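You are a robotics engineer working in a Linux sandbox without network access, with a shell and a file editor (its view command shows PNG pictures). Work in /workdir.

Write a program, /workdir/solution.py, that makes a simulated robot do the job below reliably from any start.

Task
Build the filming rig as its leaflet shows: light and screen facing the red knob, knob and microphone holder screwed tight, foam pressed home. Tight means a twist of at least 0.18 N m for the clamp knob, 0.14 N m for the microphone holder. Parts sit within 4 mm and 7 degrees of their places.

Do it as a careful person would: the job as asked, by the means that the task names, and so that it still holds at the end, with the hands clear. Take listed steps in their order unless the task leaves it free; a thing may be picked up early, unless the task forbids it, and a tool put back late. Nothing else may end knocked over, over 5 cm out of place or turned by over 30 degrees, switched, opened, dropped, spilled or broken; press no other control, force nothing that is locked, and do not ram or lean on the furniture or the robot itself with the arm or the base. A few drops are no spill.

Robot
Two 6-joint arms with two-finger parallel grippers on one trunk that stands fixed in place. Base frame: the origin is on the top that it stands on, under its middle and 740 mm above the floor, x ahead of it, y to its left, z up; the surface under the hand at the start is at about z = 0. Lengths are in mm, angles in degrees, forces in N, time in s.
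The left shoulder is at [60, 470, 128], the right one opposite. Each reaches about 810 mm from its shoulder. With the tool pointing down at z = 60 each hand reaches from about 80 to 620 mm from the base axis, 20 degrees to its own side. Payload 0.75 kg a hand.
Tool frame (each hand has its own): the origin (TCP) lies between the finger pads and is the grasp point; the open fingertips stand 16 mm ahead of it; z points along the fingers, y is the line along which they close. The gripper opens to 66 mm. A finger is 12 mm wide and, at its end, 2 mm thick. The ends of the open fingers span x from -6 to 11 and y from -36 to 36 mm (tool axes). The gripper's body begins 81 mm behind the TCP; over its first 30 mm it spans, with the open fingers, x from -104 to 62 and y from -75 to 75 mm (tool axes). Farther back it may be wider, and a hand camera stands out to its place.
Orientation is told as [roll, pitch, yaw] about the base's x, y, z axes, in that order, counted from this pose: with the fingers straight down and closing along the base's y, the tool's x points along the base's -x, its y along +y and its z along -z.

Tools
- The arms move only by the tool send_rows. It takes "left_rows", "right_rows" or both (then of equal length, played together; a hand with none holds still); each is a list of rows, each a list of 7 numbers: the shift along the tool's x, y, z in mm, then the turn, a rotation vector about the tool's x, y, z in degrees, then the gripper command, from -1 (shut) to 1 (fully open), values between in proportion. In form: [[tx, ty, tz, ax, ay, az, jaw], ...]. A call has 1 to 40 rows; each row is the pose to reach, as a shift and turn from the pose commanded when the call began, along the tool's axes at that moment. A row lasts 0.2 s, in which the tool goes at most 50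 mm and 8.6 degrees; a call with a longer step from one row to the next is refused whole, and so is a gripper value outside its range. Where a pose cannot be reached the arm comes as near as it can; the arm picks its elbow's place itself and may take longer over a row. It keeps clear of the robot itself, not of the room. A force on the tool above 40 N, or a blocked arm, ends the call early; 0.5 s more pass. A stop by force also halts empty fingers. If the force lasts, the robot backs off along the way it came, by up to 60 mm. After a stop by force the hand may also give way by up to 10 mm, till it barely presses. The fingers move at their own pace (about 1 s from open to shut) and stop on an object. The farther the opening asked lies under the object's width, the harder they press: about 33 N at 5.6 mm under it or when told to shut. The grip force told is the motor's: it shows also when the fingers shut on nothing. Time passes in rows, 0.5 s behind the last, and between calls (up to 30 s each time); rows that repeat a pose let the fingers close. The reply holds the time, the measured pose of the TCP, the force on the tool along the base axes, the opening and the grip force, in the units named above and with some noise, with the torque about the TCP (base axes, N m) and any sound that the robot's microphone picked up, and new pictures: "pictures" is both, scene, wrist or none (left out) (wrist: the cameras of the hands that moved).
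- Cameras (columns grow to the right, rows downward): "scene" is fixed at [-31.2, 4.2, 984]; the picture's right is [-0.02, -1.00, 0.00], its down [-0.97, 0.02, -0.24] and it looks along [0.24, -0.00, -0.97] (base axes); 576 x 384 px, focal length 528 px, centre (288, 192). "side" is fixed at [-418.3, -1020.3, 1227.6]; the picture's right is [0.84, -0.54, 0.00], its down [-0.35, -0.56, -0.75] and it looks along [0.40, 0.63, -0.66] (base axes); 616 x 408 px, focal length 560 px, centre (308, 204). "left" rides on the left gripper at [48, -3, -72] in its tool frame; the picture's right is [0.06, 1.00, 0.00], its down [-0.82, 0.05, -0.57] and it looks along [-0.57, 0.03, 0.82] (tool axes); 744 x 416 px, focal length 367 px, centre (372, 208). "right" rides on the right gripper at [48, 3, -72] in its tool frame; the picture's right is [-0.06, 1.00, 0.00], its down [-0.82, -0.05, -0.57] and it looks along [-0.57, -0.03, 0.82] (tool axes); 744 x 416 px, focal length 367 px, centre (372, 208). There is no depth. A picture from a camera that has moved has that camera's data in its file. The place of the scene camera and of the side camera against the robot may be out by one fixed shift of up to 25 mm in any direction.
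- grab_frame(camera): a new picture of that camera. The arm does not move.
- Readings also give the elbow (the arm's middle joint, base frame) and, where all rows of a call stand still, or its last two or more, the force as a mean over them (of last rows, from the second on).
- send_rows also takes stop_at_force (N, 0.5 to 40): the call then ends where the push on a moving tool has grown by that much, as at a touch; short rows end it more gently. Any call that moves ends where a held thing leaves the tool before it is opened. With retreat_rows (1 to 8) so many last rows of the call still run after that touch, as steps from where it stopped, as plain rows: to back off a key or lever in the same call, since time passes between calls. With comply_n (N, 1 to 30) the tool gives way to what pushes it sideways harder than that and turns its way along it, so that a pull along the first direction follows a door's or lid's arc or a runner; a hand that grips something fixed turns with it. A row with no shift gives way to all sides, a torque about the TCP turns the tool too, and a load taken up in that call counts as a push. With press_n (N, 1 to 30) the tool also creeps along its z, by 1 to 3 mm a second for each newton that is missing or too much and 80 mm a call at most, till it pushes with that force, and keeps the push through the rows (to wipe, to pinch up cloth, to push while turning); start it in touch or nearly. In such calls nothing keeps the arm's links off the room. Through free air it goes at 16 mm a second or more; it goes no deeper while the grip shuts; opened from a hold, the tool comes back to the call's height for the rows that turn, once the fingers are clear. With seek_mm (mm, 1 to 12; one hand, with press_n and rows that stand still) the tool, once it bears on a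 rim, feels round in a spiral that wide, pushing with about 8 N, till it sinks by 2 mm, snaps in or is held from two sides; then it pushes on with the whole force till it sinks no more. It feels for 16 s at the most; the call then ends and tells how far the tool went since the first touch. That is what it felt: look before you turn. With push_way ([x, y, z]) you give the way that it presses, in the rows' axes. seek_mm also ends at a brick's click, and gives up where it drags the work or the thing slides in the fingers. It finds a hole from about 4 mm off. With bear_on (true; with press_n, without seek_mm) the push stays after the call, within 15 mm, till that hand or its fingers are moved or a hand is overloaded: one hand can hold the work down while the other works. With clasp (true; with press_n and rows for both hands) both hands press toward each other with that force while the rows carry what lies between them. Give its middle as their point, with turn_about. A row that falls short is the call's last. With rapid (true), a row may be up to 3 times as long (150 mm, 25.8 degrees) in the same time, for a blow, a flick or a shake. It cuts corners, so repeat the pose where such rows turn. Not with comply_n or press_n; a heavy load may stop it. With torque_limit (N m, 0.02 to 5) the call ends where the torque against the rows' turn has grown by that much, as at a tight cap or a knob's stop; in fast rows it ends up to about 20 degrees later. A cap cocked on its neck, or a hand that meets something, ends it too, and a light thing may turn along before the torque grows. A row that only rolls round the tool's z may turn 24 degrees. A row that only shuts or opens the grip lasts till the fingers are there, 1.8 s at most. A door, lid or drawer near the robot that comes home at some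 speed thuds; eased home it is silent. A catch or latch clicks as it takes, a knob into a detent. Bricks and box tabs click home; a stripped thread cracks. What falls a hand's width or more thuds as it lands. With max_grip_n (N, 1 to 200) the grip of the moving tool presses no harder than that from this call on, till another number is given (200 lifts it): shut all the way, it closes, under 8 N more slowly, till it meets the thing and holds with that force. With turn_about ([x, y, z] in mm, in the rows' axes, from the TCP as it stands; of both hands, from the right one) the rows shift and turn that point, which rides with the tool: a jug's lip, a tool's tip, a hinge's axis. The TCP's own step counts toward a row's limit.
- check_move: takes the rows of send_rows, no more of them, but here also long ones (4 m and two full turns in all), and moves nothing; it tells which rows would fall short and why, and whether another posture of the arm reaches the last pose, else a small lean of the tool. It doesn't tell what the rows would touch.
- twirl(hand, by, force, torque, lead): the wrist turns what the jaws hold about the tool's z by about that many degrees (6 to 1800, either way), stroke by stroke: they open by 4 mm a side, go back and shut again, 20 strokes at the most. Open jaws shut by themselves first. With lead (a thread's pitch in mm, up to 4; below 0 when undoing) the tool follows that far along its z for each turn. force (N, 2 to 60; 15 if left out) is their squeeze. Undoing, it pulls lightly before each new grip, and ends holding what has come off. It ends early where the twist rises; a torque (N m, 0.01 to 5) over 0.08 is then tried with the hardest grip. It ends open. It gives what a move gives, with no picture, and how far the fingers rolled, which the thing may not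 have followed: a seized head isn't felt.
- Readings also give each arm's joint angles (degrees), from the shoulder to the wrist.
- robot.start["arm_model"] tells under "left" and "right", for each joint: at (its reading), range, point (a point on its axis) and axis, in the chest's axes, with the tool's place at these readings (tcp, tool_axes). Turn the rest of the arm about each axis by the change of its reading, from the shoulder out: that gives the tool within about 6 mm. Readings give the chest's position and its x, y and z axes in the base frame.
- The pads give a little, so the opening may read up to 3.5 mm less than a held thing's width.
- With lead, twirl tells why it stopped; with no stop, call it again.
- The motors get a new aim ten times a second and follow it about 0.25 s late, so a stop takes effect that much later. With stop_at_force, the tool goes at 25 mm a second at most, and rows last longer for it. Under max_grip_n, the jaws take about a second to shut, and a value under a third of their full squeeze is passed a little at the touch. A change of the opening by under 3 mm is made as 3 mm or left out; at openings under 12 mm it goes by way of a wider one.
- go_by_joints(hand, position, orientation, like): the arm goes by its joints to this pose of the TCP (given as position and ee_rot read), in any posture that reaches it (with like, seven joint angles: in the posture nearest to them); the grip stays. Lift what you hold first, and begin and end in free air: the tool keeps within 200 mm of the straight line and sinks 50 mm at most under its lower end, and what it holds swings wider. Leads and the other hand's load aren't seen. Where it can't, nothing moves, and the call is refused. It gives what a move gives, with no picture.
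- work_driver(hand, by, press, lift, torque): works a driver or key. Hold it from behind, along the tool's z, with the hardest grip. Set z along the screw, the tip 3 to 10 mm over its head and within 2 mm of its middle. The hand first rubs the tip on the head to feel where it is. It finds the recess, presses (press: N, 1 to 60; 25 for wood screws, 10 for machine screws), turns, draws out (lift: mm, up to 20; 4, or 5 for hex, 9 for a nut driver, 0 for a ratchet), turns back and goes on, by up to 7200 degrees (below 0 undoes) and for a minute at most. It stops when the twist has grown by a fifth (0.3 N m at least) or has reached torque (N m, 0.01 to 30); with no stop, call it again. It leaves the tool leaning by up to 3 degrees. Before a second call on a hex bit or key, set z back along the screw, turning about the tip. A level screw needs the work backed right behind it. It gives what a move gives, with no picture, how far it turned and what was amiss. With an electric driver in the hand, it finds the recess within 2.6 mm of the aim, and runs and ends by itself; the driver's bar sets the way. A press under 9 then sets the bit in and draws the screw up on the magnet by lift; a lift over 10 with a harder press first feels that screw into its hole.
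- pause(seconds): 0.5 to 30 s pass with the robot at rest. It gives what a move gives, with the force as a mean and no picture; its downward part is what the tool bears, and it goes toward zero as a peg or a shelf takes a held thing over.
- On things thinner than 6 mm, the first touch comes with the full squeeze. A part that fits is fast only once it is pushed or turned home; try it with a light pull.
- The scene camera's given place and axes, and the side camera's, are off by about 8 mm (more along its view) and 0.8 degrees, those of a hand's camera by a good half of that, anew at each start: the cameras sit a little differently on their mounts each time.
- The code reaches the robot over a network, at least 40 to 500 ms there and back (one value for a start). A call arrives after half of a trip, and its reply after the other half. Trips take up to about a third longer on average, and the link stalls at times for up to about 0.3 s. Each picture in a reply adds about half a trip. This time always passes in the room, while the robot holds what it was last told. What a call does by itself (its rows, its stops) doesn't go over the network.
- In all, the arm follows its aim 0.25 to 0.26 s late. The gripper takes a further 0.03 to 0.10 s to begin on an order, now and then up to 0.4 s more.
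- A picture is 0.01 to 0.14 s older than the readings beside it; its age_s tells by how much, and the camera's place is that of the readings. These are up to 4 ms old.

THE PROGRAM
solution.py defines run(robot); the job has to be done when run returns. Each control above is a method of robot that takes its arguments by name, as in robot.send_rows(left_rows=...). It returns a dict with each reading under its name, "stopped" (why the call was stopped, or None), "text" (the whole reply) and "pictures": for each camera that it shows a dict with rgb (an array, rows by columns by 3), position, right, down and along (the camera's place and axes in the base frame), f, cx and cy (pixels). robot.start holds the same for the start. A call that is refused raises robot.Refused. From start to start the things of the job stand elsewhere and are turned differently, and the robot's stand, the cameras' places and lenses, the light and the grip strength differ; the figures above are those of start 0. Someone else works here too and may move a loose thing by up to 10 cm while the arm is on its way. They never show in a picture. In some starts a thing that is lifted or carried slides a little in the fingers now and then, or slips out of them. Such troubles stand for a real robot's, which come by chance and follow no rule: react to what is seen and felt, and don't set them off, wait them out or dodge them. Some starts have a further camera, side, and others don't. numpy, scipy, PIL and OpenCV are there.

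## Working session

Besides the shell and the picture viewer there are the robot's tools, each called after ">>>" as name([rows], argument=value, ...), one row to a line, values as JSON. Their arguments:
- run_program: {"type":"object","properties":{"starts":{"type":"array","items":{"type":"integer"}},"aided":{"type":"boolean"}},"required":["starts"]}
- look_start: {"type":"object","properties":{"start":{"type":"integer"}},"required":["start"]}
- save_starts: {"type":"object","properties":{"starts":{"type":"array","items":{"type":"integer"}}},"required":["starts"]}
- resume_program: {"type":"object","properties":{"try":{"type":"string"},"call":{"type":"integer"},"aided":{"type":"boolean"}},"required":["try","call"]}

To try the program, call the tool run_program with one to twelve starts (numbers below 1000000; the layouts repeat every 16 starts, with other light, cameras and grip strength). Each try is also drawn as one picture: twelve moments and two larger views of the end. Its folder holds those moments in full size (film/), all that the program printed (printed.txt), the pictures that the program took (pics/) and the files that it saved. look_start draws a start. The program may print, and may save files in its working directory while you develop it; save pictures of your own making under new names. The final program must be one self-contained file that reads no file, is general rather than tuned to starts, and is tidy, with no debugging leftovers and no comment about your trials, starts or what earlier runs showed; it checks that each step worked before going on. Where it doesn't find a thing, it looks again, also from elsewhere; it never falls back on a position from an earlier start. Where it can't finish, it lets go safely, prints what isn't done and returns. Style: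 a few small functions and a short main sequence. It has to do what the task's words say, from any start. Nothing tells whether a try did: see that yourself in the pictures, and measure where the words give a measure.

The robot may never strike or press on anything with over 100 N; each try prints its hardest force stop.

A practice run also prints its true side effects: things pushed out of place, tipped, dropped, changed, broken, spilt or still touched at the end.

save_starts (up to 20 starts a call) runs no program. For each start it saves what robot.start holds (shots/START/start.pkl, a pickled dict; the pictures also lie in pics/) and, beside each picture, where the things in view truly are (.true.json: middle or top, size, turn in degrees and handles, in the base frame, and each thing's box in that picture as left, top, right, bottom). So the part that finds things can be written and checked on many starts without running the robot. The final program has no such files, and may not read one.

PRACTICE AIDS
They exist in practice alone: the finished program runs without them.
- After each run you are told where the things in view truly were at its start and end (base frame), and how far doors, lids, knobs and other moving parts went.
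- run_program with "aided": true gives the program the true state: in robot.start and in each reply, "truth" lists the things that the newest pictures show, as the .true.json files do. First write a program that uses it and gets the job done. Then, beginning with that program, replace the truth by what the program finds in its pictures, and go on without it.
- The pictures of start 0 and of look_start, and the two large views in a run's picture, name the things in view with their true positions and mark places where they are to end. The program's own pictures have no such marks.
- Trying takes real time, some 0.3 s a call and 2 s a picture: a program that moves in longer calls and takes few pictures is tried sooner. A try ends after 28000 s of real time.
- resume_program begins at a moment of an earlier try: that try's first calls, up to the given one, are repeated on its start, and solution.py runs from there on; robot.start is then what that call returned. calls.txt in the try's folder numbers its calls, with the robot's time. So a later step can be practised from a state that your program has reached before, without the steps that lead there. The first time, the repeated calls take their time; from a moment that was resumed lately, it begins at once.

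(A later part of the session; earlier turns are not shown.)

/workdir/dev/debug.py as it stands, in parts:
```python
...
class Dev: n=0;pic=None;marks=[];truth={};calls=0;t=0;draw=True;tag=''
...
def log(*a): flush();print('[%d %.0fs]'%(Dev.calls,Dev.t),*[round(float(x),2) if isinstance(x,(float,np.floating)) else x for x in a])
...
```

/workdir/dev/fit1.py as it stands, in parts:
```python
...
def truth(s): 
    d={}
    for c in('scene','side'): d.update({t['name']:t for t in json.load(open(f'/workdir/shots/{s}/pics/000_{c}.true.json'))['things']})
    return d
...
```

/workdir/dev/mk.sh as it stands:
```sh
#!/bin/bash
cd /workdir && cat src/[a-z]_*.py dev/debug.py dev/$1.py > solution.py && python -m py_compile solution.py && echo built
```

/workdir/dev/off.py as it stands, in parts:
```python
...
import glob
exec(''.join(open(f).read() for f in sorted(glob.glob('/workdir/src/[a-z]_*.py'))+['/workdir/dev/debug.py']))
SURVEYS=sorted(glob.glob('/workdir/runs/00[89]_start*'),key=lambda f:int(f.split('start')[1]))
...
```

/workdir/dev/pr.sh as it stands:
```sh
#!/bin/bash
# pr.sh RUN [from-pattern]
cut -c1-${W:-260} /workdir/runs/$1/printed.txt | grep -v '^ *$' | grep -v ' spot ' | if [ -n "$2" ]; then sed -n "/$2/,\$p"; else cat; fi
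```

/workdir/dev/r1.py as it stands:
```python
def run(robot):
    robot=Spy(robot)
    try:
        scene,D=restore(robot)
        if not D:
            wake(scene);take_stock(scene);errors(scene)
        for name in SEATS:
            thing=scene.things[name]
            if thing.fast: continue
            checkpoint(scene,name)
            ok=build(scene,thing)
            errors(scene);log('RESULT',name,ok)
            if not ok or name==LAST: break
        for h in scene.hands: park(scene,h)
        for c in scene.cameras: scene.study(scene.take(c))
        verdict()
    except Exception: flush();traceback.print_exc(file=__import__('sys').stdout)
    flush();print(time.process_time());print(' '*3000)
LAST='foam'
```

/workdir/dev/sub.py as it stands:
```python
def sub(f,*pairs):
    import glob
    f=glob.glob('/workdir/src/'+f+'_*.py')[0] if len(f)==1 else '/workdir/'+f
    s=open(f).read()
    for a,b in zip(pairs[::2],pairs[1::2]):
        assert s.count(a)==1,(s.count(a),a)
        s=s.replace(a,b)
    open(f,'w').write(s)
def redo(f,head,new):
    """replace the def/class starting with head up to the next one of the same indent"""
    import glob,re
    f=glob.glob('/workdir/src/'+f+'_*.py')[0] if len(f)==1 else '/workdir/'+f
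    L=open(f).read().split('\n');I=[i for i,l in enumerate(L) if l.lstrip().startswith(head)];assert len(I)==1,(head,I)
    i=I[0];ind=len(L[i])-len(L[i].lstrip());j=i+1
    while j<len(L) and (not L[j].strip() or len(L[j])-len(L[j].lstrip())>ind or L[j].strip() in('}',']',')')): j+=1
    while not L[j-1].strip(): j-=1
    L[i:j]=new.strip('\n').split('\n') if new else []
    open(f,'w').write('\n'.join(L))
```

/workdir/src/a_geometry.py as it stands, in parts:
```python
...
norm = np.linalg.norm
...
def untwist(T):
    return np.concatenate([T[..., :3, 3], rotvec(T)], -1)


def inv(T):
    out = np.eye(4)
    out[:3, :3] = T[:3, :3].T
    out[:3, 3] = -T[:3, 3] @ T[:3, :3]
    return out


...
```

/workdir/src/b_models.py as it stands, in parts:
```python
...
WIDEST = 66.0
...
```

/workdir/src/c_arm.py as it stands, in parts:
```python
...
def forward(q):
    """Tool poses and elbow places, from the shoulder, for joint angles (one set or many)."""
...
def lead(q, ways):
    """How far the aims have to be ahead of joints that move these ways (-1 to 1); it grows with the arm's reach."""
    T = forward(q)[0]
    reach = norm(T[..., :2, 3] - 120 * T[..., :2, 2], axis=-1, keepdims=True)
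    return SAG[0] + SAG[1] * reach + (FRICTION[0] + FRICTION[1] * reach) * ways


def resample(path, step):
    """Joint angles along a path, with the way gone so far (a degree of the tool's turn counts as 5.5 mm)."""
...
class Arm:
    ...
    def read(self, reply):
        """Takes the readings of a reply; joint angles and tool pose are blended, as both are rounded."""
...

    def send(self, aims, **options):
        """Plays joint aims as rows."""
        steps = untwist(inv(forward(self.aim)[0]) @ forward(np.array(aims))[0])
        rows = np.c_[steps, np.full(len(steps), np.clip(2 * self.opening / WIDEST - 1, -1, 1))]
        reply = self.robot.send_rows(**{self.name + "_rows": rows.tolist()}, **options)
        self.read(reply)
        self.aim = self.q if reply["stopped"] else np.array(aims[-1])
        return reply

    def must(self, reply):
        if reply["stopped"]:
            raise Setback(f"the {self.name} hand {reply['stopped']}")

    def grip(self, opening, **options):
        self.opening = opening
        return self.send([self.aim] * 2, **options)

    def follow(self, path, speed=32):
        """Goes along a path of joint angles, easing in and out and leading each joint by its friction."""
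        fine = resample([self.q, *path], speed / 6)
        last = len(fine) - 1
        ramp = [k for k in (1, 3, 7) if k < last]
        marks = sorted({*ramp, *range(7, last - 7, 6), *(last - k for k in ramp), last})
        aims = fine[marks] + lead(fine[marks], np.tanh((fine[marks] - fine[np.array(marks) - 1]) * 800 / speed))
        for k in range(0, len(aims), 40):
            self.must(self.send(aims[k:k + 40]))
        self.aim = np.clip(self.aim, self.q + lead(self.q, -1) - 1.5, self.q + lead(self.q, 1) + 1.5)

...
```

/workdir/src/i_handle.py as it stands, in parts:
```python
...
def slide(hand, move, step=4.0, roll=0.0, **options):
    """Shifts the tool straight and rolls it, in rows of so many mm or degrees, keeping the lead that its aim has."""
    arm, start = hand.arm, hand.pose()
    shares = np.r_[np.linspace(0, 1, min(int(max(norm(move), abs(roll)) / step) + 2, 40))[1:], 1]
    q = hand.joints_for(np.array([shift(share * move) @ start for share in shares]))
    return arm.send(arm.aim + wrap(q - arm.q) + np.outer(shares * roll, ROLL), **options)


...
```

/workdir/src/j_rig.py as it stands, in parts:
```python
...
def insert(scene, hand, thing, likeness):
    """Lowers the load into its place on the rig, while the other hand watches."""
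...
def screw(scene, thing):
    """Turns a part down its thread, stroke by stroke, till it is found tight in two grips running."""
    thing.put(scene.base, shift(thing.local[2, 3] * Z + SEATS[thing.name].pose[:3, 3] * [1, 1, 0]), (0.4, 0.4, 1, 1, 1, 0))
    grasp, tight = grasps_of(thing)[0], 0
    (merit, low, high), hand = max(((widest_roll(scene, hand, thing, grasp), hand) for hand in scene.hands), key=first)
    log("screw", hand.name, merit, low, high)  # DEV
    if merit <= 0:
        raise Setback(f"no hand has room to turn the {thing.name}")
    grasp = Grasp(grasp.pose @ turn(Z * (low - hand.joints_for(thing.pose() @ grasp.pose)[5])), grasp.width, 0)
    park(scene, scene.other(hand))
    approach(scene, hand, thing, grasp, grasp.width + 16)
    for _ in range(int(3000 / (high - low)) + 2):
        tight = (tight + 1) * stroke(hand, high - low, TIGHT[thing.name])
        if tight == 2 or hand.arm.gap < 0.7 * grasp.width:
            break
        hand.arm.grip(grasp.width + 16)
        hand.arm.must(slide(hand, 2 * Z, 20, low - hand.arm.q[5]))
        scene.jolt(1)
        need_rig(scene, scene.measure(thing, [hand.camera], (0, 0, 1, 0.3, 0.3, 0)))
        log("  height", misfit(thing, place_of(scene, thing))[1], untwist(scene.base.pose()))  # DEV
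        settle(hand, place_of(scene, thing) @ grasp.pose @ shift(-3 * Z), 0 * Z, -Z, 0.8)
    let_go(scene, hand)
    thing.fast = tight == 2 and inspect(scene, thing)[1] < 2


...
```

```bash
cd /workdir && cat > /tmp/ed.py <<'E'
import sys;sys.path.insert(0,'/workdir/dev')
from sub import *
redo('c','def send(','''
    def send(self, aims, **options):
        """Plays joint aims as rows, with more rows between those that lie too far apart."""
        aims = np.vstack([resample(pair, 43)[1:] for pair in zip([self.aim, *aims], aims)])
        for part in np.array_split(aims, (len(aims) + 39) // 40):
            steps = untwist(inv(forward(self.aim)[0]) @ forward(part)[0])
            rows = np.c_[steps, np.full(len(steps), np.clip(2 * self.opening / WIDEST - 1, -1, 1))]
            reply = self.robot.send_rows(**{self.name + "_rows": rows.tolist()}, **options)
            self.read(reply)
            self.aim = self.q if reply["stopped"] else part[-1]
            if reply["stopped"]:
                break
        return reply
''')
sub('c','''        aims = fine[marks] + lead(fine[marks], np.tanh((fine[marks] - fine[np.array(marks) - 1]) * 800 / speed))
        for k in range(0, len(aims), 40):
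            self.must(self.send(aims[k:k + 40]))
''','''        ways = np.tanh((fine[marks] - fine[np.array(marks) - 1]) * 800 / speed)
        self.must(self.send(fine[marks] + lead(fine[marks], ways)))
''')
sub('i','min(int(max(norm(move), abs(roll)) / step) + 2, 40)','int(max(norm(move), abs(roll)) / step) + 2')
sub('j','slide(hand, 2 * Z, 20, low','slide(hand, 2 * Z, 7.5, low')
E
python /tmp/ed.py; cat dev/r1.py > dev/e9.py; cat >> dev/e9.py <<'E'
def stroke(hand, angle, torque):
    arm = hand.arm;name='knob' if torque>0.15 else 'holder'
    def yaw():
        arm.robot.grab_frame(camera=hand.name);return Dev.truth[name]['yaw']
    arm.grip(0)
    slide(hand, -1.5 * Z)
    y0,q0=yaw(),arm.q[5]
    stopped = slide(hand, -Z * angle / 360, 7.2, angle, torque_limit=torque + 0.04)["stopped"]
    log("stroke", arm.gap, arm.squeeze, arm.q[5]-q0, (y0-yaw())%360, arm.torque[2], arm.force)
    if not stopped: return False
    out=[]
    for k in [1]*6+[3]*8+[6]*4:
        arm.must(slide(hand, 0 * Z, 2, k));out.append('%.1f/%d/%.2f'%(arm.q[5]-q0,(y0-yaw())%360,arm.torque[2]))
    log('nips',*out)
    arm.grip(42);log('open',(y0-yaw())%360)
    return True
LAST='holder'
E
dev/mk.sh e9; grep CHECKPOINT runs/023*/printed.txt
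```

```text
built
runs/023_start1/printed.txt:[45 127s] CHECKPOINT cradle
runs/023_start1/printed.txt:[81 179s] CHECKPOINT knob
runs/023_start2/printed.txt:[45 131s] CHECKPOINT cradle
runs/023_start2/printed.txt:[84 193s] CHECKPOINT knob
runs/023_start3/printed.txt:[45 127s] CHECKPOINT cradle
runs/023_start3/printed.txt:[80 181s] CHECKPOINT knob
runs/023_start4/printed.txt:[45 132s] CHECKPOINT cradle
runs/023_start4/printed.txt:[80 185s] CHECKPOINT knob
```

>>> resume_program(try="023_start4", call=80, aided=true)

```text
start 4: the program ran to its end; ended at 837 s after 385 calls; force stops 0; side effects: none; picture: runs/024_start4/film.png
truly, at the start (base frame, mm): filming rig base middle [328.0, 12.0, 22.0], turned -179.0 degrees; square post middle [380.0, 169.0, 60.0], turned -88.0 degrees; ring light middle [509.0, 223.0, 104.0], turned -88.0 degrees; phone cradle middle [239.0, -199.0, 17.0], turned -128.0 degrees; phone middle [444.0, 221.0, 47.0], turned -88.0 degrees; microphone middle [223.0, 194.0, 45.0], turned 148.0 degrees; clamp knob middle [319.0, -350.0, 13.0], turned 63.0 degrees; microphone holder middle [380.0, -164.0, 14.0], turned 93.0 degrees; foam cover middle [426.0, -287.0, 21.0], turned 131.0 degrees; parts board middle [444.0, 221.0, 20.0], turned -88.0 degrees; leaflet middle [612.0, -156.0, 133.0], turned -96.0 degrees
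truly, at the end (base frame, mm): filming rig base middle [326.0, 17.0, 22.0], turned -179.0 degrees; square post middle [380.0, 169.0, 60.0], turned -88.0 degrees; ring light middle [509.0, 223.0, 104.0], turned -88.0 degrees; phone cradle middle [355.0, 46.0, 33.0], turned -179.0 degrees; phone middle [444.0, 221.0, 47.0], turned -88.0 degrees; microphone middle [223.0, 194.0, 45.0], turned 148.0 degrees; clamp knob middle [355.0, 69.0, 35.0], turned -72.0 degrees; microphone holder middle [234.0, 15.0, 48.0], turned -58.0 degrees; foam cover middle [426.0, -287.0, 21.0], turned 131.0 degrees
```

```bash
cd /workdir && W=420 dev/pr.sh 024_start4 | grep -v "pic \|settle\|height" | tail -70
```

```text
[81 186s] leg right [   5.36    0.     28.9    -0.   -165.     -0.  ] [359.64  57.18  21.3 ]
[88 203s] at grasp [ 1.02 -0.03  0.58  0.06 -0.15  0.03] [1.6 0.4 3.2]
[89 204s] gripped knob 26.0 27 21.4
[91 207s] lifted [-0.97 -0.25 -0.93 -1.1  -0.01  0.17] 26.0
[92 214s] vantage left 40 2.48 [290.51 141.47 125.47]
[96 218s] hover [ 1.43  0.9  33.18 -0.22 -1.1  -0.27] in hand [ -3.77   0.11  28.62  -0.95 164.    -0.66]
[100 226s] hover [-0.01  0.07 19.68 -0.19 -0.32 -0.25] in hand [ -3.5    0.1   27.93  -1.28 163.77  -0.47]
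[106 234s]   sink 12.48 15.0 13.11 [1. 5. 3. 3. 4. 4. 2.] 
[108 234s] lowered [ 0.08 -0.1   6.84 -0.25 -0.76  0.05] in hand [ -3.6    0.05  27.93  -1.16 163.34  -0.26]
[112 239s] inspect knob [-0.05  0.24  6.68  0.25  0.19  0.06] [0.3  0.31 0.29 0.55 0.53 2.18]
[112 239s] screw left 5600.0 -140 140
[119 262s] at grasp [-0.71 -0.31 -0.4   0.11  0.22 -0.18] [ 1.3 -2.1  4.1]
[124 273s] stroke 25.8 21.4 279.31 279.0 0.07 [-1.8 -1.  11.5]
[133 298s] stroke 24.5 21.1 279.61 280.0 0.1 [ 2.2 -4.3 11.1]
[142 322s] stroke 24.1 20.9 279.78 280.0 0.04 [ 1.2 -4.7 11.2]
[151 347s] stroke 25.6 21.3 279.49 278.0 0.05 [-4.6  5.2  2.5]
[160 372s] stroke 25.8 21.4 279.4 279.0 0.06 [-1.3 -1.6  6.5]
[169 396s] stroke 25.5 20.9 279.49 280.0 0.05 [ 1.2 -2.7 11. ]
[178 421s] stroke 25.6 20.8 279.7 279.0 0.02 [-1.7  1.5  4.5]
[187 447s] STOP send_rows stopped in row 33 (left hand): the torque grew by the amount asked; the commanded pose is now the measured one
[188 447s] stroke 25.3 20.8 228.89 213.0 -0.22 [ 1.8 -2.2  0.7]
[224 475s] nips 228.7/213/0.02 228.8/213/0.20 229.6/213/0.29 230.7/214/0.30 231.5/214/0.33 232.7/215/0.34 235.3/217/0.39 238.3/218/0.40 241.8/219/0.28 244.7/219/0.26 248.1/219/0.17 250.9/219/0.21 254.1/219/0.22 257.3/219/0.24 262.8/219/0.31 268.3/221/0.45 275.3/223/0.22 281.3/223/0.18
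[226 477s] open 223.0
[236 498s] STOP send_rows stopped in row 3 (left hand): the torque grew by the amount asked; the commanded pose is now the measured one
[237 498s] stroke 25.8 20.5 3.29 0.0 -0.16 [-0.4  0.2  0.4]
[273 526s] nips 2.9/0/0.09 3.0/0/0.29 3.5/0/0.38 4.7/0/0.31 5.9/0/0.36 6.6/1/0.32 9.8/1/0.28 12.8/1/0.30 15.9/1/0.23 19.4/1/0.17 22.5/1/0.22 26.0/1/0.08 28.2/1/0.16 30.7/2/0.30 36.5/2/0.45 42.7/2/0.35 49.1/2/0.19 55.1/3/0.21
[275 527s] open 3.0
[279 531s] inspect knob [ 0.17  0.2   0.52  0.26 -0.23  0.01] [0.39 0.39 0.69 0.74 0.73 1.5 ]
[279 531s] errors base [ 2. -6. -0.] crad [ 2. -6. -0.] knob [ 2. -7. -0.] boar [ 4. -7.  0.] post [ 3. -6. -1.] ring [ 4. -7. -1.] phon [ 4. -7. -0.] hold [ 1. -6.  0.] micr [ 3. -4. -1.] foam [ 0. -7. -0.]
[279 531s] RESULT knob True
[280 534s] CHECKPOINT holder
[280 534s] plan holder 16 26 [2.9] 2.89
[280 534s] leg right [  5.86   0.    57.85 155.88   0.   -90.  ] [236.12   6.12  15.3 ]
  trials 0.75 0.75 0.73
  trials 0.76 0.82 0.76
[289 560s] at grasp [-0.73  0.02 -0.12  0.04  0.1   0.18] [2.  0.8 3.5]
[290 561s] gripped holder 28.3 29 21.3
  trials 0.84 0.84 0.81
[292 563s] lifted [ 0.93 -0.01 -0.31 -0.25  1.44  0.42] 28.3
[294 574s] vantage left 69 0.74 [260.15  65.46 100.11]
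[298 580s] hover [-0.8   0.45 29.81  0.81  0.67  0.5 ] in hand [ 48.48   0.17  33.35 155.8   -0.12 -90.01]
  trials 0.88/0.82 0.90/0.84 0.87/0.90
[302 586s] hover [ 0.21  0.16 15.21  0.81  0.11  0.04] in hand [  48.42    0.03   33.24 -156.01    0.77   89.1 ]
[307 594s]   sink 10.01 12.5 11.15 [2. 2. 3. 3. 2. 5.] 
  trials 0.83/0.90 0.93/0.73 0.83/0.89 0.88/0.62 0.82/0.89 0.90/0.71
[309 594s] lowered [ 0.23 -0.76  3.84  0.8   0.77  0.3 ] in hand [  48.3    -0.01   33.71 -156.52    0.56   88.22]
  trials 0.92/0.78 0.86/0.85
[313 600s] inspect holder [ 0.1   0.42  4.32 -0.01  0.09  0.16] [0.23 0.4  0.17 0.2  0.15 2.44]
[313 600s] screw left 5600.0 -140 140
[320 621s] at grasp [ 0.03 -0.6  -1.04  0.09  0.05 -0.  ] [ 0.  -2.5  4.4]
[325 633s] stroke 27.7 20.9 279.62 280.0 0.02 [-1.8  3.1  4.8]
[334 657s] stroke 28.1 20.8 279.29 279.0 0.07 [-1.4  0.   4.3]
[343 682s] stroke 28.3 21.5 279.38 279.0 0.05 [-1.2  0.2  4.4]
[353 708s] stroke 27.9 21.2 279.3 280.0 0.08 [-1.6  1.   3. ]
[362 733s] stroke 27.6 20.8 279.52 279.0 0.06 [ 0.9 -3.5  8. ]
[370 752s] STOP send_rows stopped in row 9 (left hand): the torque grew by the amount asked; the commanded pose is now the measured one
[371 752s] stroke 27.6 20.5 54.8 43.0 -0.27 [ 0.1  1.6 -0.6]
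[407 779s] nips 54.7/43/-0.11 54.8/43/0.06 55.2/44/0.26 56.1/44/0.31 57.3/45/0.28 58.2/46/0.25 61.1/49/0.34 63.7/49/0.40 66.7/49/0.34 70.1/49/0.32 73.0/49/0.28 76.6/48/0.16 79.6/48/0.15 82.2/49/0.29 87.4/49/0.42 94.5/49/0.20 99.7/49/0.37 106.2/49/0.37
[409 781s] open 48.0
  trials 0.83 0.83 0.83
[418 795s] STOP send_rows stopped in row 3 (left hand): the torque grew by the amount asked; the commanded pose is now the measured one
[419 795s] stroke 28.1 21.2 2.91 0.0 -0.24 [-0.8 -1.2  0. ]
[455 823s] nips 2.6/0/-0.05 2.7/0/0.21 3.2/1/0.38 4.2/1/0.35 5.2/1/0.38 6.3/1/0.36 9.1/1/0.44 12.2/1/0.36 15.4/1/0.32 18.5/1/0.29 21.6/1/0.25 24.8/1/0.20 27.5/1/0.24 30.4/1/0.26 36.9/1/0.17 43.3/1/0.17 48.5/1/0.27 54.9/1/0.12
[457 825s] open 1.0
  trials 0.84/0.95 0.93/0.84 0.84/0.95 0.93/0.85 0.86/0.96
[461 829s] inspect holder [ 0.34  0.17  0.41 -0.07 -0.13  0.01] [0.31 0.33 0.58 0.19 0.19 1.5 ]
[461 829s] errors base [ 2. -6. -0.] crad [ 3. -5. -0.] knob [ 2. -6. -0.] hold [ 2. -6. -0.] boar [ 4. -7.  0.] post [ 4. -6. -1.] ring [ 4. -7. -1.] phon [ 4. -7. -0.] micr [ 3. -4. -1.] foam [-0. -7.  0.]
[461 829s] RESULT holder True
[465 837s] VERDICT crad [0. 1. 0.] t0 y0 knob [0. 1. 0.] t0 y0 hold [0. 0. 0.] t0 y0 post [ -27. -199.   -4.] t0 y1 ring [-157. -251.  -70.] t0 y91 phon [ -92. -202.  -10.] t0 y91 micr [   8. -179.  -55.] t0 y0 foam [-187.  306. -118.] t0 y0
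30.249934142
```

```bash
cd /workdir && wc -l src/*.py dev/* && cat src/a_geometry.py src/b_models.py
```

```text
   291 src/a_geometry.py
   106 src/b_models.py
   128 src/c_arm.py
   412 src/d_belief.py
   130 src/e_find.py
    86 src/f_plan.py
   189 src/g_grasp.py
   137 src/h_look.py
   123 src/i_handle.py
   245 src/j_rig.py
    25 dev/col.py
    91 dev/debug.py
    16 dev/e1.py
    34 dev/e2.py
    39 dev/e3.py
    27 dev/e4.py
    40 dev/e5.py
    24 dev/e6.py
    36 dev/e7.py
    26 dev/e8.py
    36 dev/e9.py
    21 dev/fing.py
    23 dev/fing2.py
    28 dev/fing3.py
   129 dev/fit0.py
    20 dev/fit1.py
    26 dev/handfit.py
    44 dev/kin.py
    51 dev/lib0.py
     2 dev/mk.sh
    18 dev/mont.py
    33 dev/off.py
     3 dev/pr.sh
    19 dev/r1.py
    12 dev/sheet.py
    28 dev/small.py
    19 dev/small2.py
    18 dev/sub.py
     3 dev/sum.sh
    15 dev/t2.py
    20 dev/tfind.py
    13 dev/tplan.py
  2786 total
"""Builds the filming rig: cradle, knob, holder, post, ring light, phone, microphone, foam.

Lengths are in mm and angles in degrees; a pose is a 4 x 4 matrix. The edges of simple solid models are
fitted to the pictures, and one Kalman filter keeps the poses of the parts and the errors of arms and cameras.
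"""
import collections
import contextlib
import dataclasses
import functools
import itertools

import cv2
import numpy as np
from scipy.spatial import ConvexHull
from scipy.spatial.distance import cdist
from scipy.spatial.transform import Rotation

X, Y, Z = np.eye(3)
norm = np.linalg.norm
random = np.random.default_rng(0)


# ---------------------------------------------------------------- poses

def first(row):
    return row[0]


def unit(v):
    return v / np.maximum(norm(v, axis=-1, keepdims=True), 1e-9)


def shift(x, y=None, z=None):
    T = np.eye(4)
    T[:3, 3] = x if y is None else (x, y, z)
    return T


def turn(vector):
    T = np.eye(4)
    T[:3, :3] = cv2.Rodrigues(np.radians(vector))[0]
    return T


def twist(v):
    """The pose given by three shifts and a rotation vector."""
    T = turn(v[3:])
    T[:3, 3] = v[:3]
    return T


def rotvec(T):
    return Rotation.from_matrix(T[..., :3, :3]).as_rotvec(degrees=True)


def untwist(T):
    return np.concatenate([T[..., :3, 3], rotvec(T)], -1)


def inv(T):
    out = np.eye(4)
    out[:3, :3] = T[:3, :3].T
    out[:3, 3] = -T[:3, 3] @ T[:3, :3]
    return out


def apply(T, points):
    """Moves points by one pose, or by each pose of a stack."""
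    if T.ndim > 2:
        return points @ T[:, :3, :3].transpose(0, 2, 1) + T[:, None, :3, 3]
    return np.asarray(points, float) @ T[:3, :3].T + T[:3, 3]


def adjoint(T):
    """Tells a small twist, given in the axes of T, in the outer axes."""
    A = np.kron(np.eye(2), T[:3, :3])
    A[:3, 3:] = np.radians(np.cross(T[:3, 3], T[:3, :3].T).T)
    return A


def wrap(angle, period=360):
    return (angle + period / 2) % period - period / 2


def heading(v):
    return np.degrees(np.arctan2(v[..., 1], v[..., 0]))


def angle_between(a, b):
    return np.degrees(np.arccos(np.clip(unit(a) @ unit(b), -1, 1)))


def aligning(a, b):
    """The shortest turn that takes direction a to direction b."""
    return turn(unit(np.cross(a, b)) * angle_between(a, b))


# ---------------------------------------------------------------- solids

def slab(origin, way, low, high):
    """Where rays enter and leave the space between two planes."""
    way = np.where(np.abs(way) < 1e-9, 1e-9, way)
    a, b = (low - origin) / way, (high - origin) / way
    return np.minimum(a, b), np.maximum(a, b)


def barrel(origin, way, radius):
    """Where rays enter and leave an endless cylinder about z."""
    a = (way[:, :2] ** 2).sum(1) + 1e-12
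    b = (origin[:, :2] * way[:, :2]).sum(1)
    disc = b * b - a * ((origin[:, :2] ** 2).sum(1) - radius ** 2)
    root = np.sqrt(np.maximum(disc, 0))
    return np.where(disc > 0, (-b - root) / a, 9.0), np.where(disc > 0, (root - b) / a, -9.0)


def along(a, b, step):
    """Points on a straight edge, with its direction."""
    n = int(np.clip(norm(b - a) / step + 0.37, 1, 150))
    return a + np.outer((np.arange(n) + 0.5) / n, b - a), np.tile(unit(b - a), (n, 1))


class Box:
    """A block with rounded or sharp edges, perhaps with a square hole down through it."""

    def __init__(self, x, y, z, rounding=0.0, wall=0.0):
        self.low, self.high = np.array([x, y, z], float).T
        self.rounding, self.wall = rounding, wall
        self.middle = (self.low + self.high) / 2

    def edges(self, eye, step):
        """Yields points, directions and the way out of the outline (zero on creases)."""
        ends = self.low + self.rounding, self.high - self.rounding
        for k, si, sj in itertools.product(range(3), (0, 1), (0, 1)):
            i, j = (k + 1) % 3, (k + 2) % 3
            a, b = ends[0].copy(), ends[1].copy()
            a[i] = b[i] = ends[si][i]
            a[j] = b[j] = ends[sj][j]
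            facing = int((eye[i] > a[i]) == si) + int((eye[j] > a[j]) == sj)
            if facing == 1 or (facing == 2 and not self.rounding):
                points, ways = along(a, b, step)
                out = unit(np.cross(b - a, a - eye))
                out *= np.sign(out @ (a - self.middle)) * (facing == 1)
                yield points + out * self.rounding, ways, np.tile(out, (len(points), 1))
        if self.wall:
            (x0, y0), (x1, y1) = self.low[:2] + self.wall, self.high[:2] - self.wall
            mouth = np.array([[x, y, self.high[2]] for x, y in ((x0, y0), (x1, y0), (x1, y1), (x0, y1))])
            for a, b in zip(mouth, np.roll(mouth, 1, 0)):
                points, ways = along(a, b, step)
                yield points, ways, 0 * ways

    def hides(self, points, eye, skin):
        grow = skin - 0.45 * self.rounding
        near, far = slab(points, eye - points, self.low - grow, self.high + grow)
        return np.maximum(near.max(1), 0) < np.minimum(far.min(1), 1)

    def distance(self, points):
        d = np.abs(points - self.middle) - (self.high - self.low) / 2
        return norm(np.maximum(d, 0), axis=1) + np.minimum(d.max(1), 0)


class Faint(Box):
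    """A block whose own edges don't show."""

    def edges(self, eye, step):
        return ()


class Round:
    """A solid of revolution, given as (radius, height) pairs; rims lists the circles that show as edges."""

    def __init__(self, profile, rims=None, bore=0.0):
        self.profile, self.bore = np.array(profile, float), bore
        self.rims = profile if rims is None else rims
        self.middle = Z * self.profile[:, 1].mean()

    def edges(self, eye, step):
        for radius, z in self.rims:
            a = np.linspace(0, 2 * np.pi, int(np.clip(6.3 * radius / step + 0.37, 8, 160)), endpoint=False)
            spokes = np.c_[np.cos(a), np.sin(a), 0 * a]
            points, ways = spokes * radius + Z * z, np.cross(Z, spokes)
            out = unit(np.cross(ways, points - eye))
            behind = [self.pierced(points + s * 0.7 * out, eye, 0.0, -1) for s in (-1, 1)]
            out *= (behind[0] * 1.0 - behind[1])[:, None]
            yield points, ways, out
        for (r0, z0), (r1, z1) in zip(self.profile, self.profile[1:]):
            slope = (r1 - r0) / (z1 - z0)
            cosine = (r0 + slope * (eye[2] - z0)) / (norm(eye[:2]) + 1e-9)
            for side in (-1, 1) if abs(cosine) < 1 else ():
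                a = np.arctan2(eye[1], eye[0]) + side * np.arccos(cosine)
                spoke = np.array([np.cos(a), np.sin(a), 0])
                points, ways = along(spoke * r0 + Z * z0, spoke * r1 + Z * z1, step)
                yield points, ways, np.tile(unit(spoke - slope * Z), (len(ways), 1))

    def pierced(self, points, eye, skin, start):
        way, hit = eye - points, np.zeros(len(points), bool)
        for (r0, z0), (r1, z1) in zip(self.profile, self.profile[1:]):
            near, far = slab(points[:, 2], way[:, 2], z0 - skin, z1 + skin)
            a, b = barrel(points, way, min(r0, r1) + skin)
            near, far = np.maximum(np.maximum(near, a), start), np.minimum(np.minimum(far, b), 1)
            through = False
            if self.bore:
                a, b = barrel(points, way, self.bore - skin)
                through = (a <= near) & (far <= b)
            hit |= (near < far) & ~np.asarray(through)
        return hit

    def hides(self, points, eye, skin):
        return self.pierced(points, eye, skin, 0)

    def distance(self, points):
        (z0, z1), r = self.profile[[0, -1], 1], norm(points[:, :2], axis=1)
        outside = r - np.interp(points[:, 2], self.profile[:, 1], self.profile[:, 0])
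        d = np.c_[np.maximum(outside, self.bore - r), np.abs(points[:, 2] - (z0 + z1) / 2) - (z1 - z0) / 2]
        return norm(np.maximum(d, 0), axis=1) + np.minimum(d.max(1), 0)


class Dome(Round):
    """The upper half of a squashed ball."""

    def __init__(self, radius, foot, top):
        a = np.radians([0, 25, 45, 65, 88])
        super().__init__(np.c_[radius * np.cos(a), foot + (top - foot) * np.sin(a)], [])
        self.scale, self.foot = np.array([radius, radius, top - foot]), Z * foot

    def edges(self, eye, step):
        e = (eye - self.foot) / self.scale
        u = unit(np.cross(e, [0.3, 0.2, 1.0]))
        v = unit(np.cross(e, u))
        a = np.linspace(0, 2 * np.pi, int(np.clip(6 * self.scale[0] / step + 0.37, 8, 160)), endpoint=False)[:, None]
        ball = e / (e @ e) + np.sqrt(max(1 - 1 / (e @ e), 0)) * (u * np.cos(a) + v * np.sin(a))
        up = ball[:, 2] > 0
        ways = unit((v * np.cos(a) - u * np.sin(a)) * self.scale)
        yield (ball * self.scale + self.foot)[up], ways[up], unit(ball / self.scale)[up]


class Placed:
    """A solid moved to a pose."""

    def __init__(self, solid, T):
        self.solid, self.T, self.back, self.middle = solid, T, inv(T), apply(T, solid.middle)

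    def edges(self, eye, step):
        for points, ways, out in self.solid.edges(apply(self.back, eye), step):
            yield apply(self.T, points), ways @ self.back[:3, :3], out @ self.back[:3, :3]

    def hides(self, points, eye, skin):
        return self.solid.hides(apply(self.back, points), apply(self.back, eye), skin)

    def distance(self, points):
        return self.solid.distance(apply(self.back, points))


class Hull:
    """A convex solid round some corners; lines lists the edges that show well."""

    def __init__(self, corners, lines=()):
        self.planes, self.lines, self.middle = ConvexHull(corners).equations, lines, np.mean(corners, 0)

    def edges(self, eye, step):
        for a, b in self.lines:
            points, ways = along(a, b, step)
            out = unit(np.cross(b - a, a - eye))
            yield points, ways, np.tile(out * np.sign(out @ (a - self.middle)), (len(points), 1))

    def hides(self, points, eye, skin):
        rate = (eye - points) @ self.planes[:, :3].T + 1e-12
        crossing = (skin - self.planes[:, 3] - points @ self.planes[:, :3].T) / rate
        return np.where(rate < 0, crossing, 0).max(1) < np.where(rate > 0, crossing, 1).min(1)


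class Balls:
    """A rough solid made of balls, given as rows of centre and radius."""

    def __init__(self, rows):
        self.centres, self.radii = rows[:, :3], rows[:, 3]

    def hides(self, points, eye, skin):
        to = self.centres - eye
        nearest = np.clip(unit(points - eye) @ to.T, 0, norm(points - eye, axis=1)[:, None])
        square = (to ** 2).sum(1) - 2 * nearest * (unit(points - eye) @ to.T) + nearest ** 2
        return ((square < (self.radii + skin) ** 2) & (norm(to, axis=1) > self.radii + 40)).any(1)

    def distance(self, points):
        return (cdist(points, self.centres) - self.radii).min(1)


def rod(a, b, radius, count):
    """A row of balls."""
    return np.c_[np.linspace(a, b, count), np.full(count, radius)]


# ---------------------------------------------------------------- the things and the robot's body

def square(half, x=0, y=0):
    return (x - half, x + half), (y - half, y + half)


DECK = 16
SOLIDS = {
    "base": [Box((-125, 125), (-80, 80), (0.7, DECK), 3.5),
             Box(*square(12.4, -30, 48), (DECK, 44.1), wall=2.5),
             Placed(Round([(3, DECK), (3, 34)]), shift(-30, -52, 0)),
             Placed(Round([(3, DECK), (3, 26)]), shift(92, 0, 0)),
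             Faint((-59, -56), (-55, 5), (DECK, 18.9)),
             Faint((-4, -1), (-55, 5), (DECK, 18.9))],
    "board": [Box(*square(95), (0, 12), 2),
              Box(*square(14, 50, -65), (12, 34)),
              Box((-40, 40), (5.2, 13), (12, 27)),
              Box((-40, 40), (-13, -5.2), (12, 27)),
              Box(*square(8, 0, 65), (12, 40)),
              Placed(Round([(14.5, 12), (14.5, 34)], [(14.5, 12), (14.5, 34), (10.5, 34)]), shift(-45, -62, 0))],
    "leaflet": [Box((-210, 210), (0, 3), (0, 305), 1)],
    "cradle": [Box((-25, 25), (-16.5, 61.7), (0, 6)),
               Box((-25, 25), (41.5, 44.5), (5, 20)),
               Box((-24.8, 24.8), (43, 46.5), (5, 18)),
               Box((-25, 25), (58.7, 61.7), (5, 34)),
               Box((-24.8, 24.8), (56.7, 60), (5, 32)),
               Round([(3.55, 0), (3.55, 6)])],
    "knob": [Round([(8.8, 0), (8.8, 15)]),
             Round([(13.5, 15), (13.5, 26)], [(13.5, 15), (13.5, 26), (3, 26)])],
    "holder": [Round([(11.75, 0), (11.75, 41.3)], [(11.75, 0), (3, 0)]),
               Round([(14.5, 41.3), (14.5, 64)], [(14.5, 41.3), (14.5, 64), (10.5, 62.5)], 10.9)],
    "post": [Box(*square(8), (0, 95))],
    "ring": [Placed(Round([(72.5, -10), (72.5, 10)], [(r, y) for r in (72.5, 49.6) for y in (-10, -6, 10)], 49.6),
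                    shift(0, 0, 98) @ turn(X * -90)),
             Box(*square(11.9), (0, 28))],
    "phone": [Box((-72, 72), (-4.5, 4.5), (0, 70), 3.3)],
    "microphone": [Round([(10, 0), (10, 58.5)], [(10, 0)]),
                   Round([(17, 58.5), (17, 61.5)]),
                   Round([(13, 61.5), (13, 76)], [(13, 61.5)]),
                   Dome(13, 76, 89)],
    "foam": [Round([(21, 0), (21, 25.5)], [(21, 0)]), Dome(21, 25.5, 42)],
}

ROUND_PARTS = ("knob", "holder", "microphone", "foam")
STORED = {"post": shift(50, -65, 12), "ring": shift(0, 65, 18), "phone": shift(0, 0, 12)}

# The ways a thing may rest, usual ones first: its tilt as a rotation vector, and the turn after which it looks alike.
RESTS = {
    "base": [(0 * X, 360)],
    "board": [(0 * X, 360)],
    "leaflet": [(-30.3 * X, 360)],
    "cradle": [(0 * X, 360), (-90 * X, 360), (90 * Y, 360), (-90 * Y, 360), (159 * X, 360)],
    "knob": [(0 * X, 1), (180 * Y, 1), (72.6 * Y, 360), (90 * Y, 360)],
    "holder": [(86 * Y, 360), (0 * X, 1), (180 * Y, 1)],
    "post": [(90 * Y, 180), (0 * X, 90)],
    "ring": [(90 * X, 360), (-90 * X, 360), (0 * X, 360)],
    "phone": [(90 * X, 180)],
    "microphone": [(0 * X, 1), (83.3 * Y, 360)],
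    "foam": [(0 * X, 1), (90 * Y, 360)],
}

# Colours against the table's, as ranges of log(red / green), log(blue / green) and log(brightness).
METAL, BLACK = ((-0.25, -0.04), (0.06, 0.35), (-0.9, 1)), ((-0.4, 0.3), (-0.4, 0.45), (-4, -0.9))
MIRRORED = ((-0.2, 0.05), (-0.08, 0.2), (-1.2, -0.35))
COLOURS = {
    "base": [((-0.22, -0.07), (0.15, 0.32), (-1, -0.03))],
    "board": [((0.08, 0.32), (-0.27, 0.06), (-1.2, -0.1))],
    "leaflet": [((-0.2, -0.04), (0.05, 0.21), (-0.7, 0.4))],
    "cradle": [((-0.18, -0.02), (0.05, 0.25), (-0.15, 1))],
    "knob": [((0.4, 2), (-0.3, 0.3), (-2, 0.3))],
    "holder": [METAL, MIRRORED],
    "post": [METAL, MIRRORED],
    "ring": [METAL, BLACK],
    "phone": [((0.14, 0.4), (0.15, 0.4), (-0.8, 0.5)), METAL, BLACK],
    "microphone": [METAL, BLACK],
    "foam": [((-1.2, -0.3), (0.4, 1.2), (-2, 0.3))],
}

WIDEST = 66.0
FINGER = np.array([[8.6, 0, 15.4], [-1.2, 0, 15.5], [8.6, 1.85, 15.4], [-1.2, 1.85, 15.5],
                   [19, 5.1, -36], [-19.8, 5.1, -36], [19, 24.5, -36], [-19.8, 24.5, -36]])
KNUCKLE = np.array(list(itertools.product((-25, 25), (5, 28), (-38, -81))), float)
FINGER_BALLS = np.vstack([rod(a, b, 0.5, 11) for a, b in zip(FINGER[:4], FINGER[4:])]
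                         + [rod((x, 16, -44), (x, 16, -60), 12.5, 2) for x in (-13, 13)])
HAND_BALLS = np.vstack([rod((x, -64, -82), (x, 64, -82), 13, 9) for x in (-15, 15)]
                       + [rod((-5, 0, -112), (0, 0, -200), 33, 4), rod((36, 0, -80), (53, 0, -79), 10, 2)]
                       + [rod((-88, y, -105), (-62, y, -115), 21, 2) for y in (-9, 9)])
STAND = np.vstack([rod((0, 0, 5), (0, 0, 20), 58, 2), rod((0, 0, 70), (-110, 0, 620), 36, 20)]
                  + [rod((60, y, -30), (60, y, 30), r, n) for y in (-470, 470) for r, n in ((115, 1), (85, 2))])


def finger_solids(gap):
    solids = []
    for side in (1, -1):
        c, knuckle = [(corners + Y * gap / 2) * [1, side, 1] for corners in (FINGER, KNUCKLE)]
        solids += [Hull(c, [(c[0], c[1]), (c[1], c[5]), (c[2], 0.2 * c[2] + 0.8 * c[6])]), Hull(knuckle)]
    return solids


OPEN_FINGERS = finger_solids(WIDEST)


def finger_balls(gap):
    return np.vstack([(FINGER_BALLS + [0, gap / 2, 0, 0]) * [1, side, 1, 1] for side in (1, -1)])
```

```bash
cd /workdir && cat src/c_arm.py
```

```text
# ---------------------------------------------------------------- arms

SIDE = {"left": 1, "right": -1}
UPPER_ARM, UPPER_BEND, FOREARM, TOOL = 305.89, 11.225, 300.0, 199.75
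JOINT_RANGE = np.array([[-170, -95, 28, -160, 16, -168], [170, 66, 165, 160, 121, 168]])
SAG = np.array([[0, 0.22, -0.33, 0, 0, 0], [0, -0.0033, 0, 0, 0, 0]])
FRICTION = np.array([[0.17, 0.22, 0.45, 0.18, 0.22, 0.2], [0, 0.0019, 0, 0, 0, 0]])
ROLL = np.eye(6)[5]


def forward(q):
    """Tool poses and elbow places, from the shoulder, for joint angles (one set or many)."""
    waist, upper, fore = np.radians([q[..., 0], q[..., 1] + UPPER_BEND, q[..., 1] + q[..., 2]])

    def link(lean):
        return np.stack([np.sin(lean) * np.cos(waist), np.sin(lean) * np.sin(waist), np.cos(lean)], -1)

    T = np.zeros(q.shape[:-1] + (4, 4)) + np.eye(4)
    T[..., :3, :3] = (Rotation.from_euler("ZY", np.stack([waist, fore], -1)).as_matrix()
                      @ Rotation.from_euler("ZYZ", q[..., 3:], degrees=True).as_matrix())
    T[..., :3, 3] = UPPER_ARM * link(upper) + FOREARM * link(fore) + TOOL * T[..., :3, 2]
    return T, UPPER_ARM * link(upper)


def backward(T):
    """The joint angles for tool poses, whatever their range; a pose too far off stretches the arm."""
    wrist = T[..., :3, 3] - TOOL * T[..., :3, 2]
    bend = np.arccos(np.clip(((wrist ** 2).sum(-1) - UPPER_ARM ** 2 - FOREARM ** 2) / (2 * UPPER_ARM * FOREARM), -1, 1))
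    upper = (np.arctan2(norm(wrist[..., :2], axis=-1), wrist[..., 2])
             - np.arctan2(FOREARM * np.sin(bend), UPPER_ARM + FOREARM * np.cos(bend)))
    waist = np.arctan2(wrist[..., 1], wrist[..., 0])
    M = Rotation.from_euler("ZY", np.stack([waist, upper + bend], -1)).inv().as_matrix() @ T[..., :3, :3]
    angles = [waist, upper, bend, np.arctan2(M[..., 1, 2], M[..., 0, 2]), np.arccos(np.clip(M[..., 2, 2], -1, 1)),
              np.arctan2(M[..., 2, 1], -M[..., 2, 0])]
    return np.degrees(np.stack(angles, -1)) + [0, -UPPER_BEND, UPPER_BEND, 0, 0, 0]


def spare_range(q):
    """How many degrees are left to the nearest end of a joint's range."""
    return np.minimum(q - JOINT_RANGE[0], JOINT_RANGE[1] - q).min(-1)


def lead(q, ways):
    """How far the aims have to be ahead of joints that move these ways (-1 to 1); it grows with the arm's reach."""
    T = forward(q)[0]
    reach = norm(T[..., :2, 3] - 120 * T[..., :2, 2], axis=-1, keepdims=True)
    return SAG[0] + SAG[1] * reach + (FRICTION[0] + FRICTION[1] * reach) * ways


def resample(path, step):
    """Joint angles along a path, with the way gone so far (a degree of the tool's turn counts as 5.5 mm)."""
    dense = np.vstack([np.linspace(a, b, 30) for a, b in zip(path, path[1:])])
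    T = forward(dense)[0]
    moves = untwist(np.linalg.inv(T[:-1]) @ T[1:])
    gone = np.r_[0, np.cumsum(np.maximum(norm(moves[:, :3], axis=1), 5.5 * norm(moves[:, 3:], axis=1)) + 1e-9)]
    marks = np.linspace(0, gone[-1], int(gone[-1] / step) + 2)
    return np.array([np.interp(marks, gone, joint) for joint in dense.T]).T


class Setback(Exception):
    """A step didn't work out."""


class Arm:
    """One arm as its motors read it: q are the joint angles, aim is what they were last told."""

    def __init__(self, robot, name):
        self.robot, self.name = robot, name
        self.shoulder = shift(60, 470 * SIDE[name], 128)
        self.read(robot.start)
        self.aim, self.opening = self.q + lead(self.q, 0.6), self.gap
        self.settled_at, self.trim = np.zeros((2, 6))

    def read(self, reply):
        """Takes the readings of a reply; joint angles and tool pose are blended, as both are rounded."""
        self.reply, flip = reply, -SIDE[self.name]
        mine = {key[len(self.name) + 1:]: value for key, value in reply.items() if key.startswith(self.name)}
        self.gap, self.squeeze = mine["finger_gap"], mine["grip_force"]
        self.force, self.torque = np.array(mine["contact_force"]), np.array(mine["torque"])
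        q = np.delete(mine["joint angles"], 2) * [flip, 1, 1, flip, 1, flip]
        roll, pitch, yaw = mine["ee_rot"]
        told = shift(mine["position"]) @ turn(Z * yaw) @ turn(Y * pitch) @ turn(X * roll) @ turn(Y * 180)
        back, weight = inv(forward(q)[0]), np.repeat([0.4, 0.6], 3)
        J = (untwist(back @ forward(q + 0.01 * np.eye(6))[0]) * weight).T / 0.01
        self.q = q + np.linalg.solve(J.T @ J + np.eye(6), J.T @ (untwist(back @ inv(self.shoulder) @ told) * weight))

    def send(self, aims, **options):
        """Plays joint aims as rows, with more rows between those that lie too far apart."""
        aims = np.vstack([resample(pair, 43)[1:] for pair in zip([self.aim, *aims], aims)])
        for part in np.array_split(aims, (len(aims) + 39) // 40):
            steps = untwist(inv(forward(self.aim)[0]) @ forward(part)[0])
            rows = np.c_[steps, np.full(len(steps), np.clip(2 * self.opening / WIDEST - 1, -1, 1))]
            reply = self.robot.send_rows(**{self.name + "_rows": rows.tolist()}, **options)
            self.read(reply)
            self.aim = self.q if reply["stopped"] else part[-1]
            if reply["stopped"]:
                break
        return reply

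    def must(self, reply):
        if reply["stopped"]:
            raise Setback(f"the {self.name} hand {reply['stopped']}")

    def grip(self, opening, **options):
        self.opening = opening
        return self.send([self.aim] * 2, **options)

    def follow(self, path, speed=32):
        """Goes along a path of joint angles, easing in and out and leading each joint by its friction."""
        fine = resample([self.q, *path], speed / 6)
        last = len(fine) - 1
        ramp = [k for k in (1, 3, 7) if k < last]
        marks = sorted({*ramp, *range(7, last - 7, 6), *(last - k for k in ramp), last})
        ways = np.tanh((fine[marks] - fine[np.array(marks) - 1]) * 800 / speed)
        self.must(self.send(fine[marks] + lead(fine[marks], ways)))
        self.aim = np.clip(self.aim, self.q + lead(self.q, -1) - 1.5, self.q + lead(self.q, 1) + 1.5)

    def reset_aim(self):
        """Tells the arm a pose outright, so that its aim is known exactly again."""
        T = self.shoulder @ forward(self.q)[0] @ turn(Y * 180)
        orientation = Rotation.from_matrix(T[:3, :3]).as_euler("xyz", degrees=True)
        with contextlib.suppress(self.robot.Refused):
            reply = self.robot.go_by_joints(hand=self.name, position=T[:3, 3].tolist(), orientation=orientation.tolist(),
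                                            like=self.reply[self.name + "_joint angles"])
            self.aim = self.q
            self.read(reply)
```

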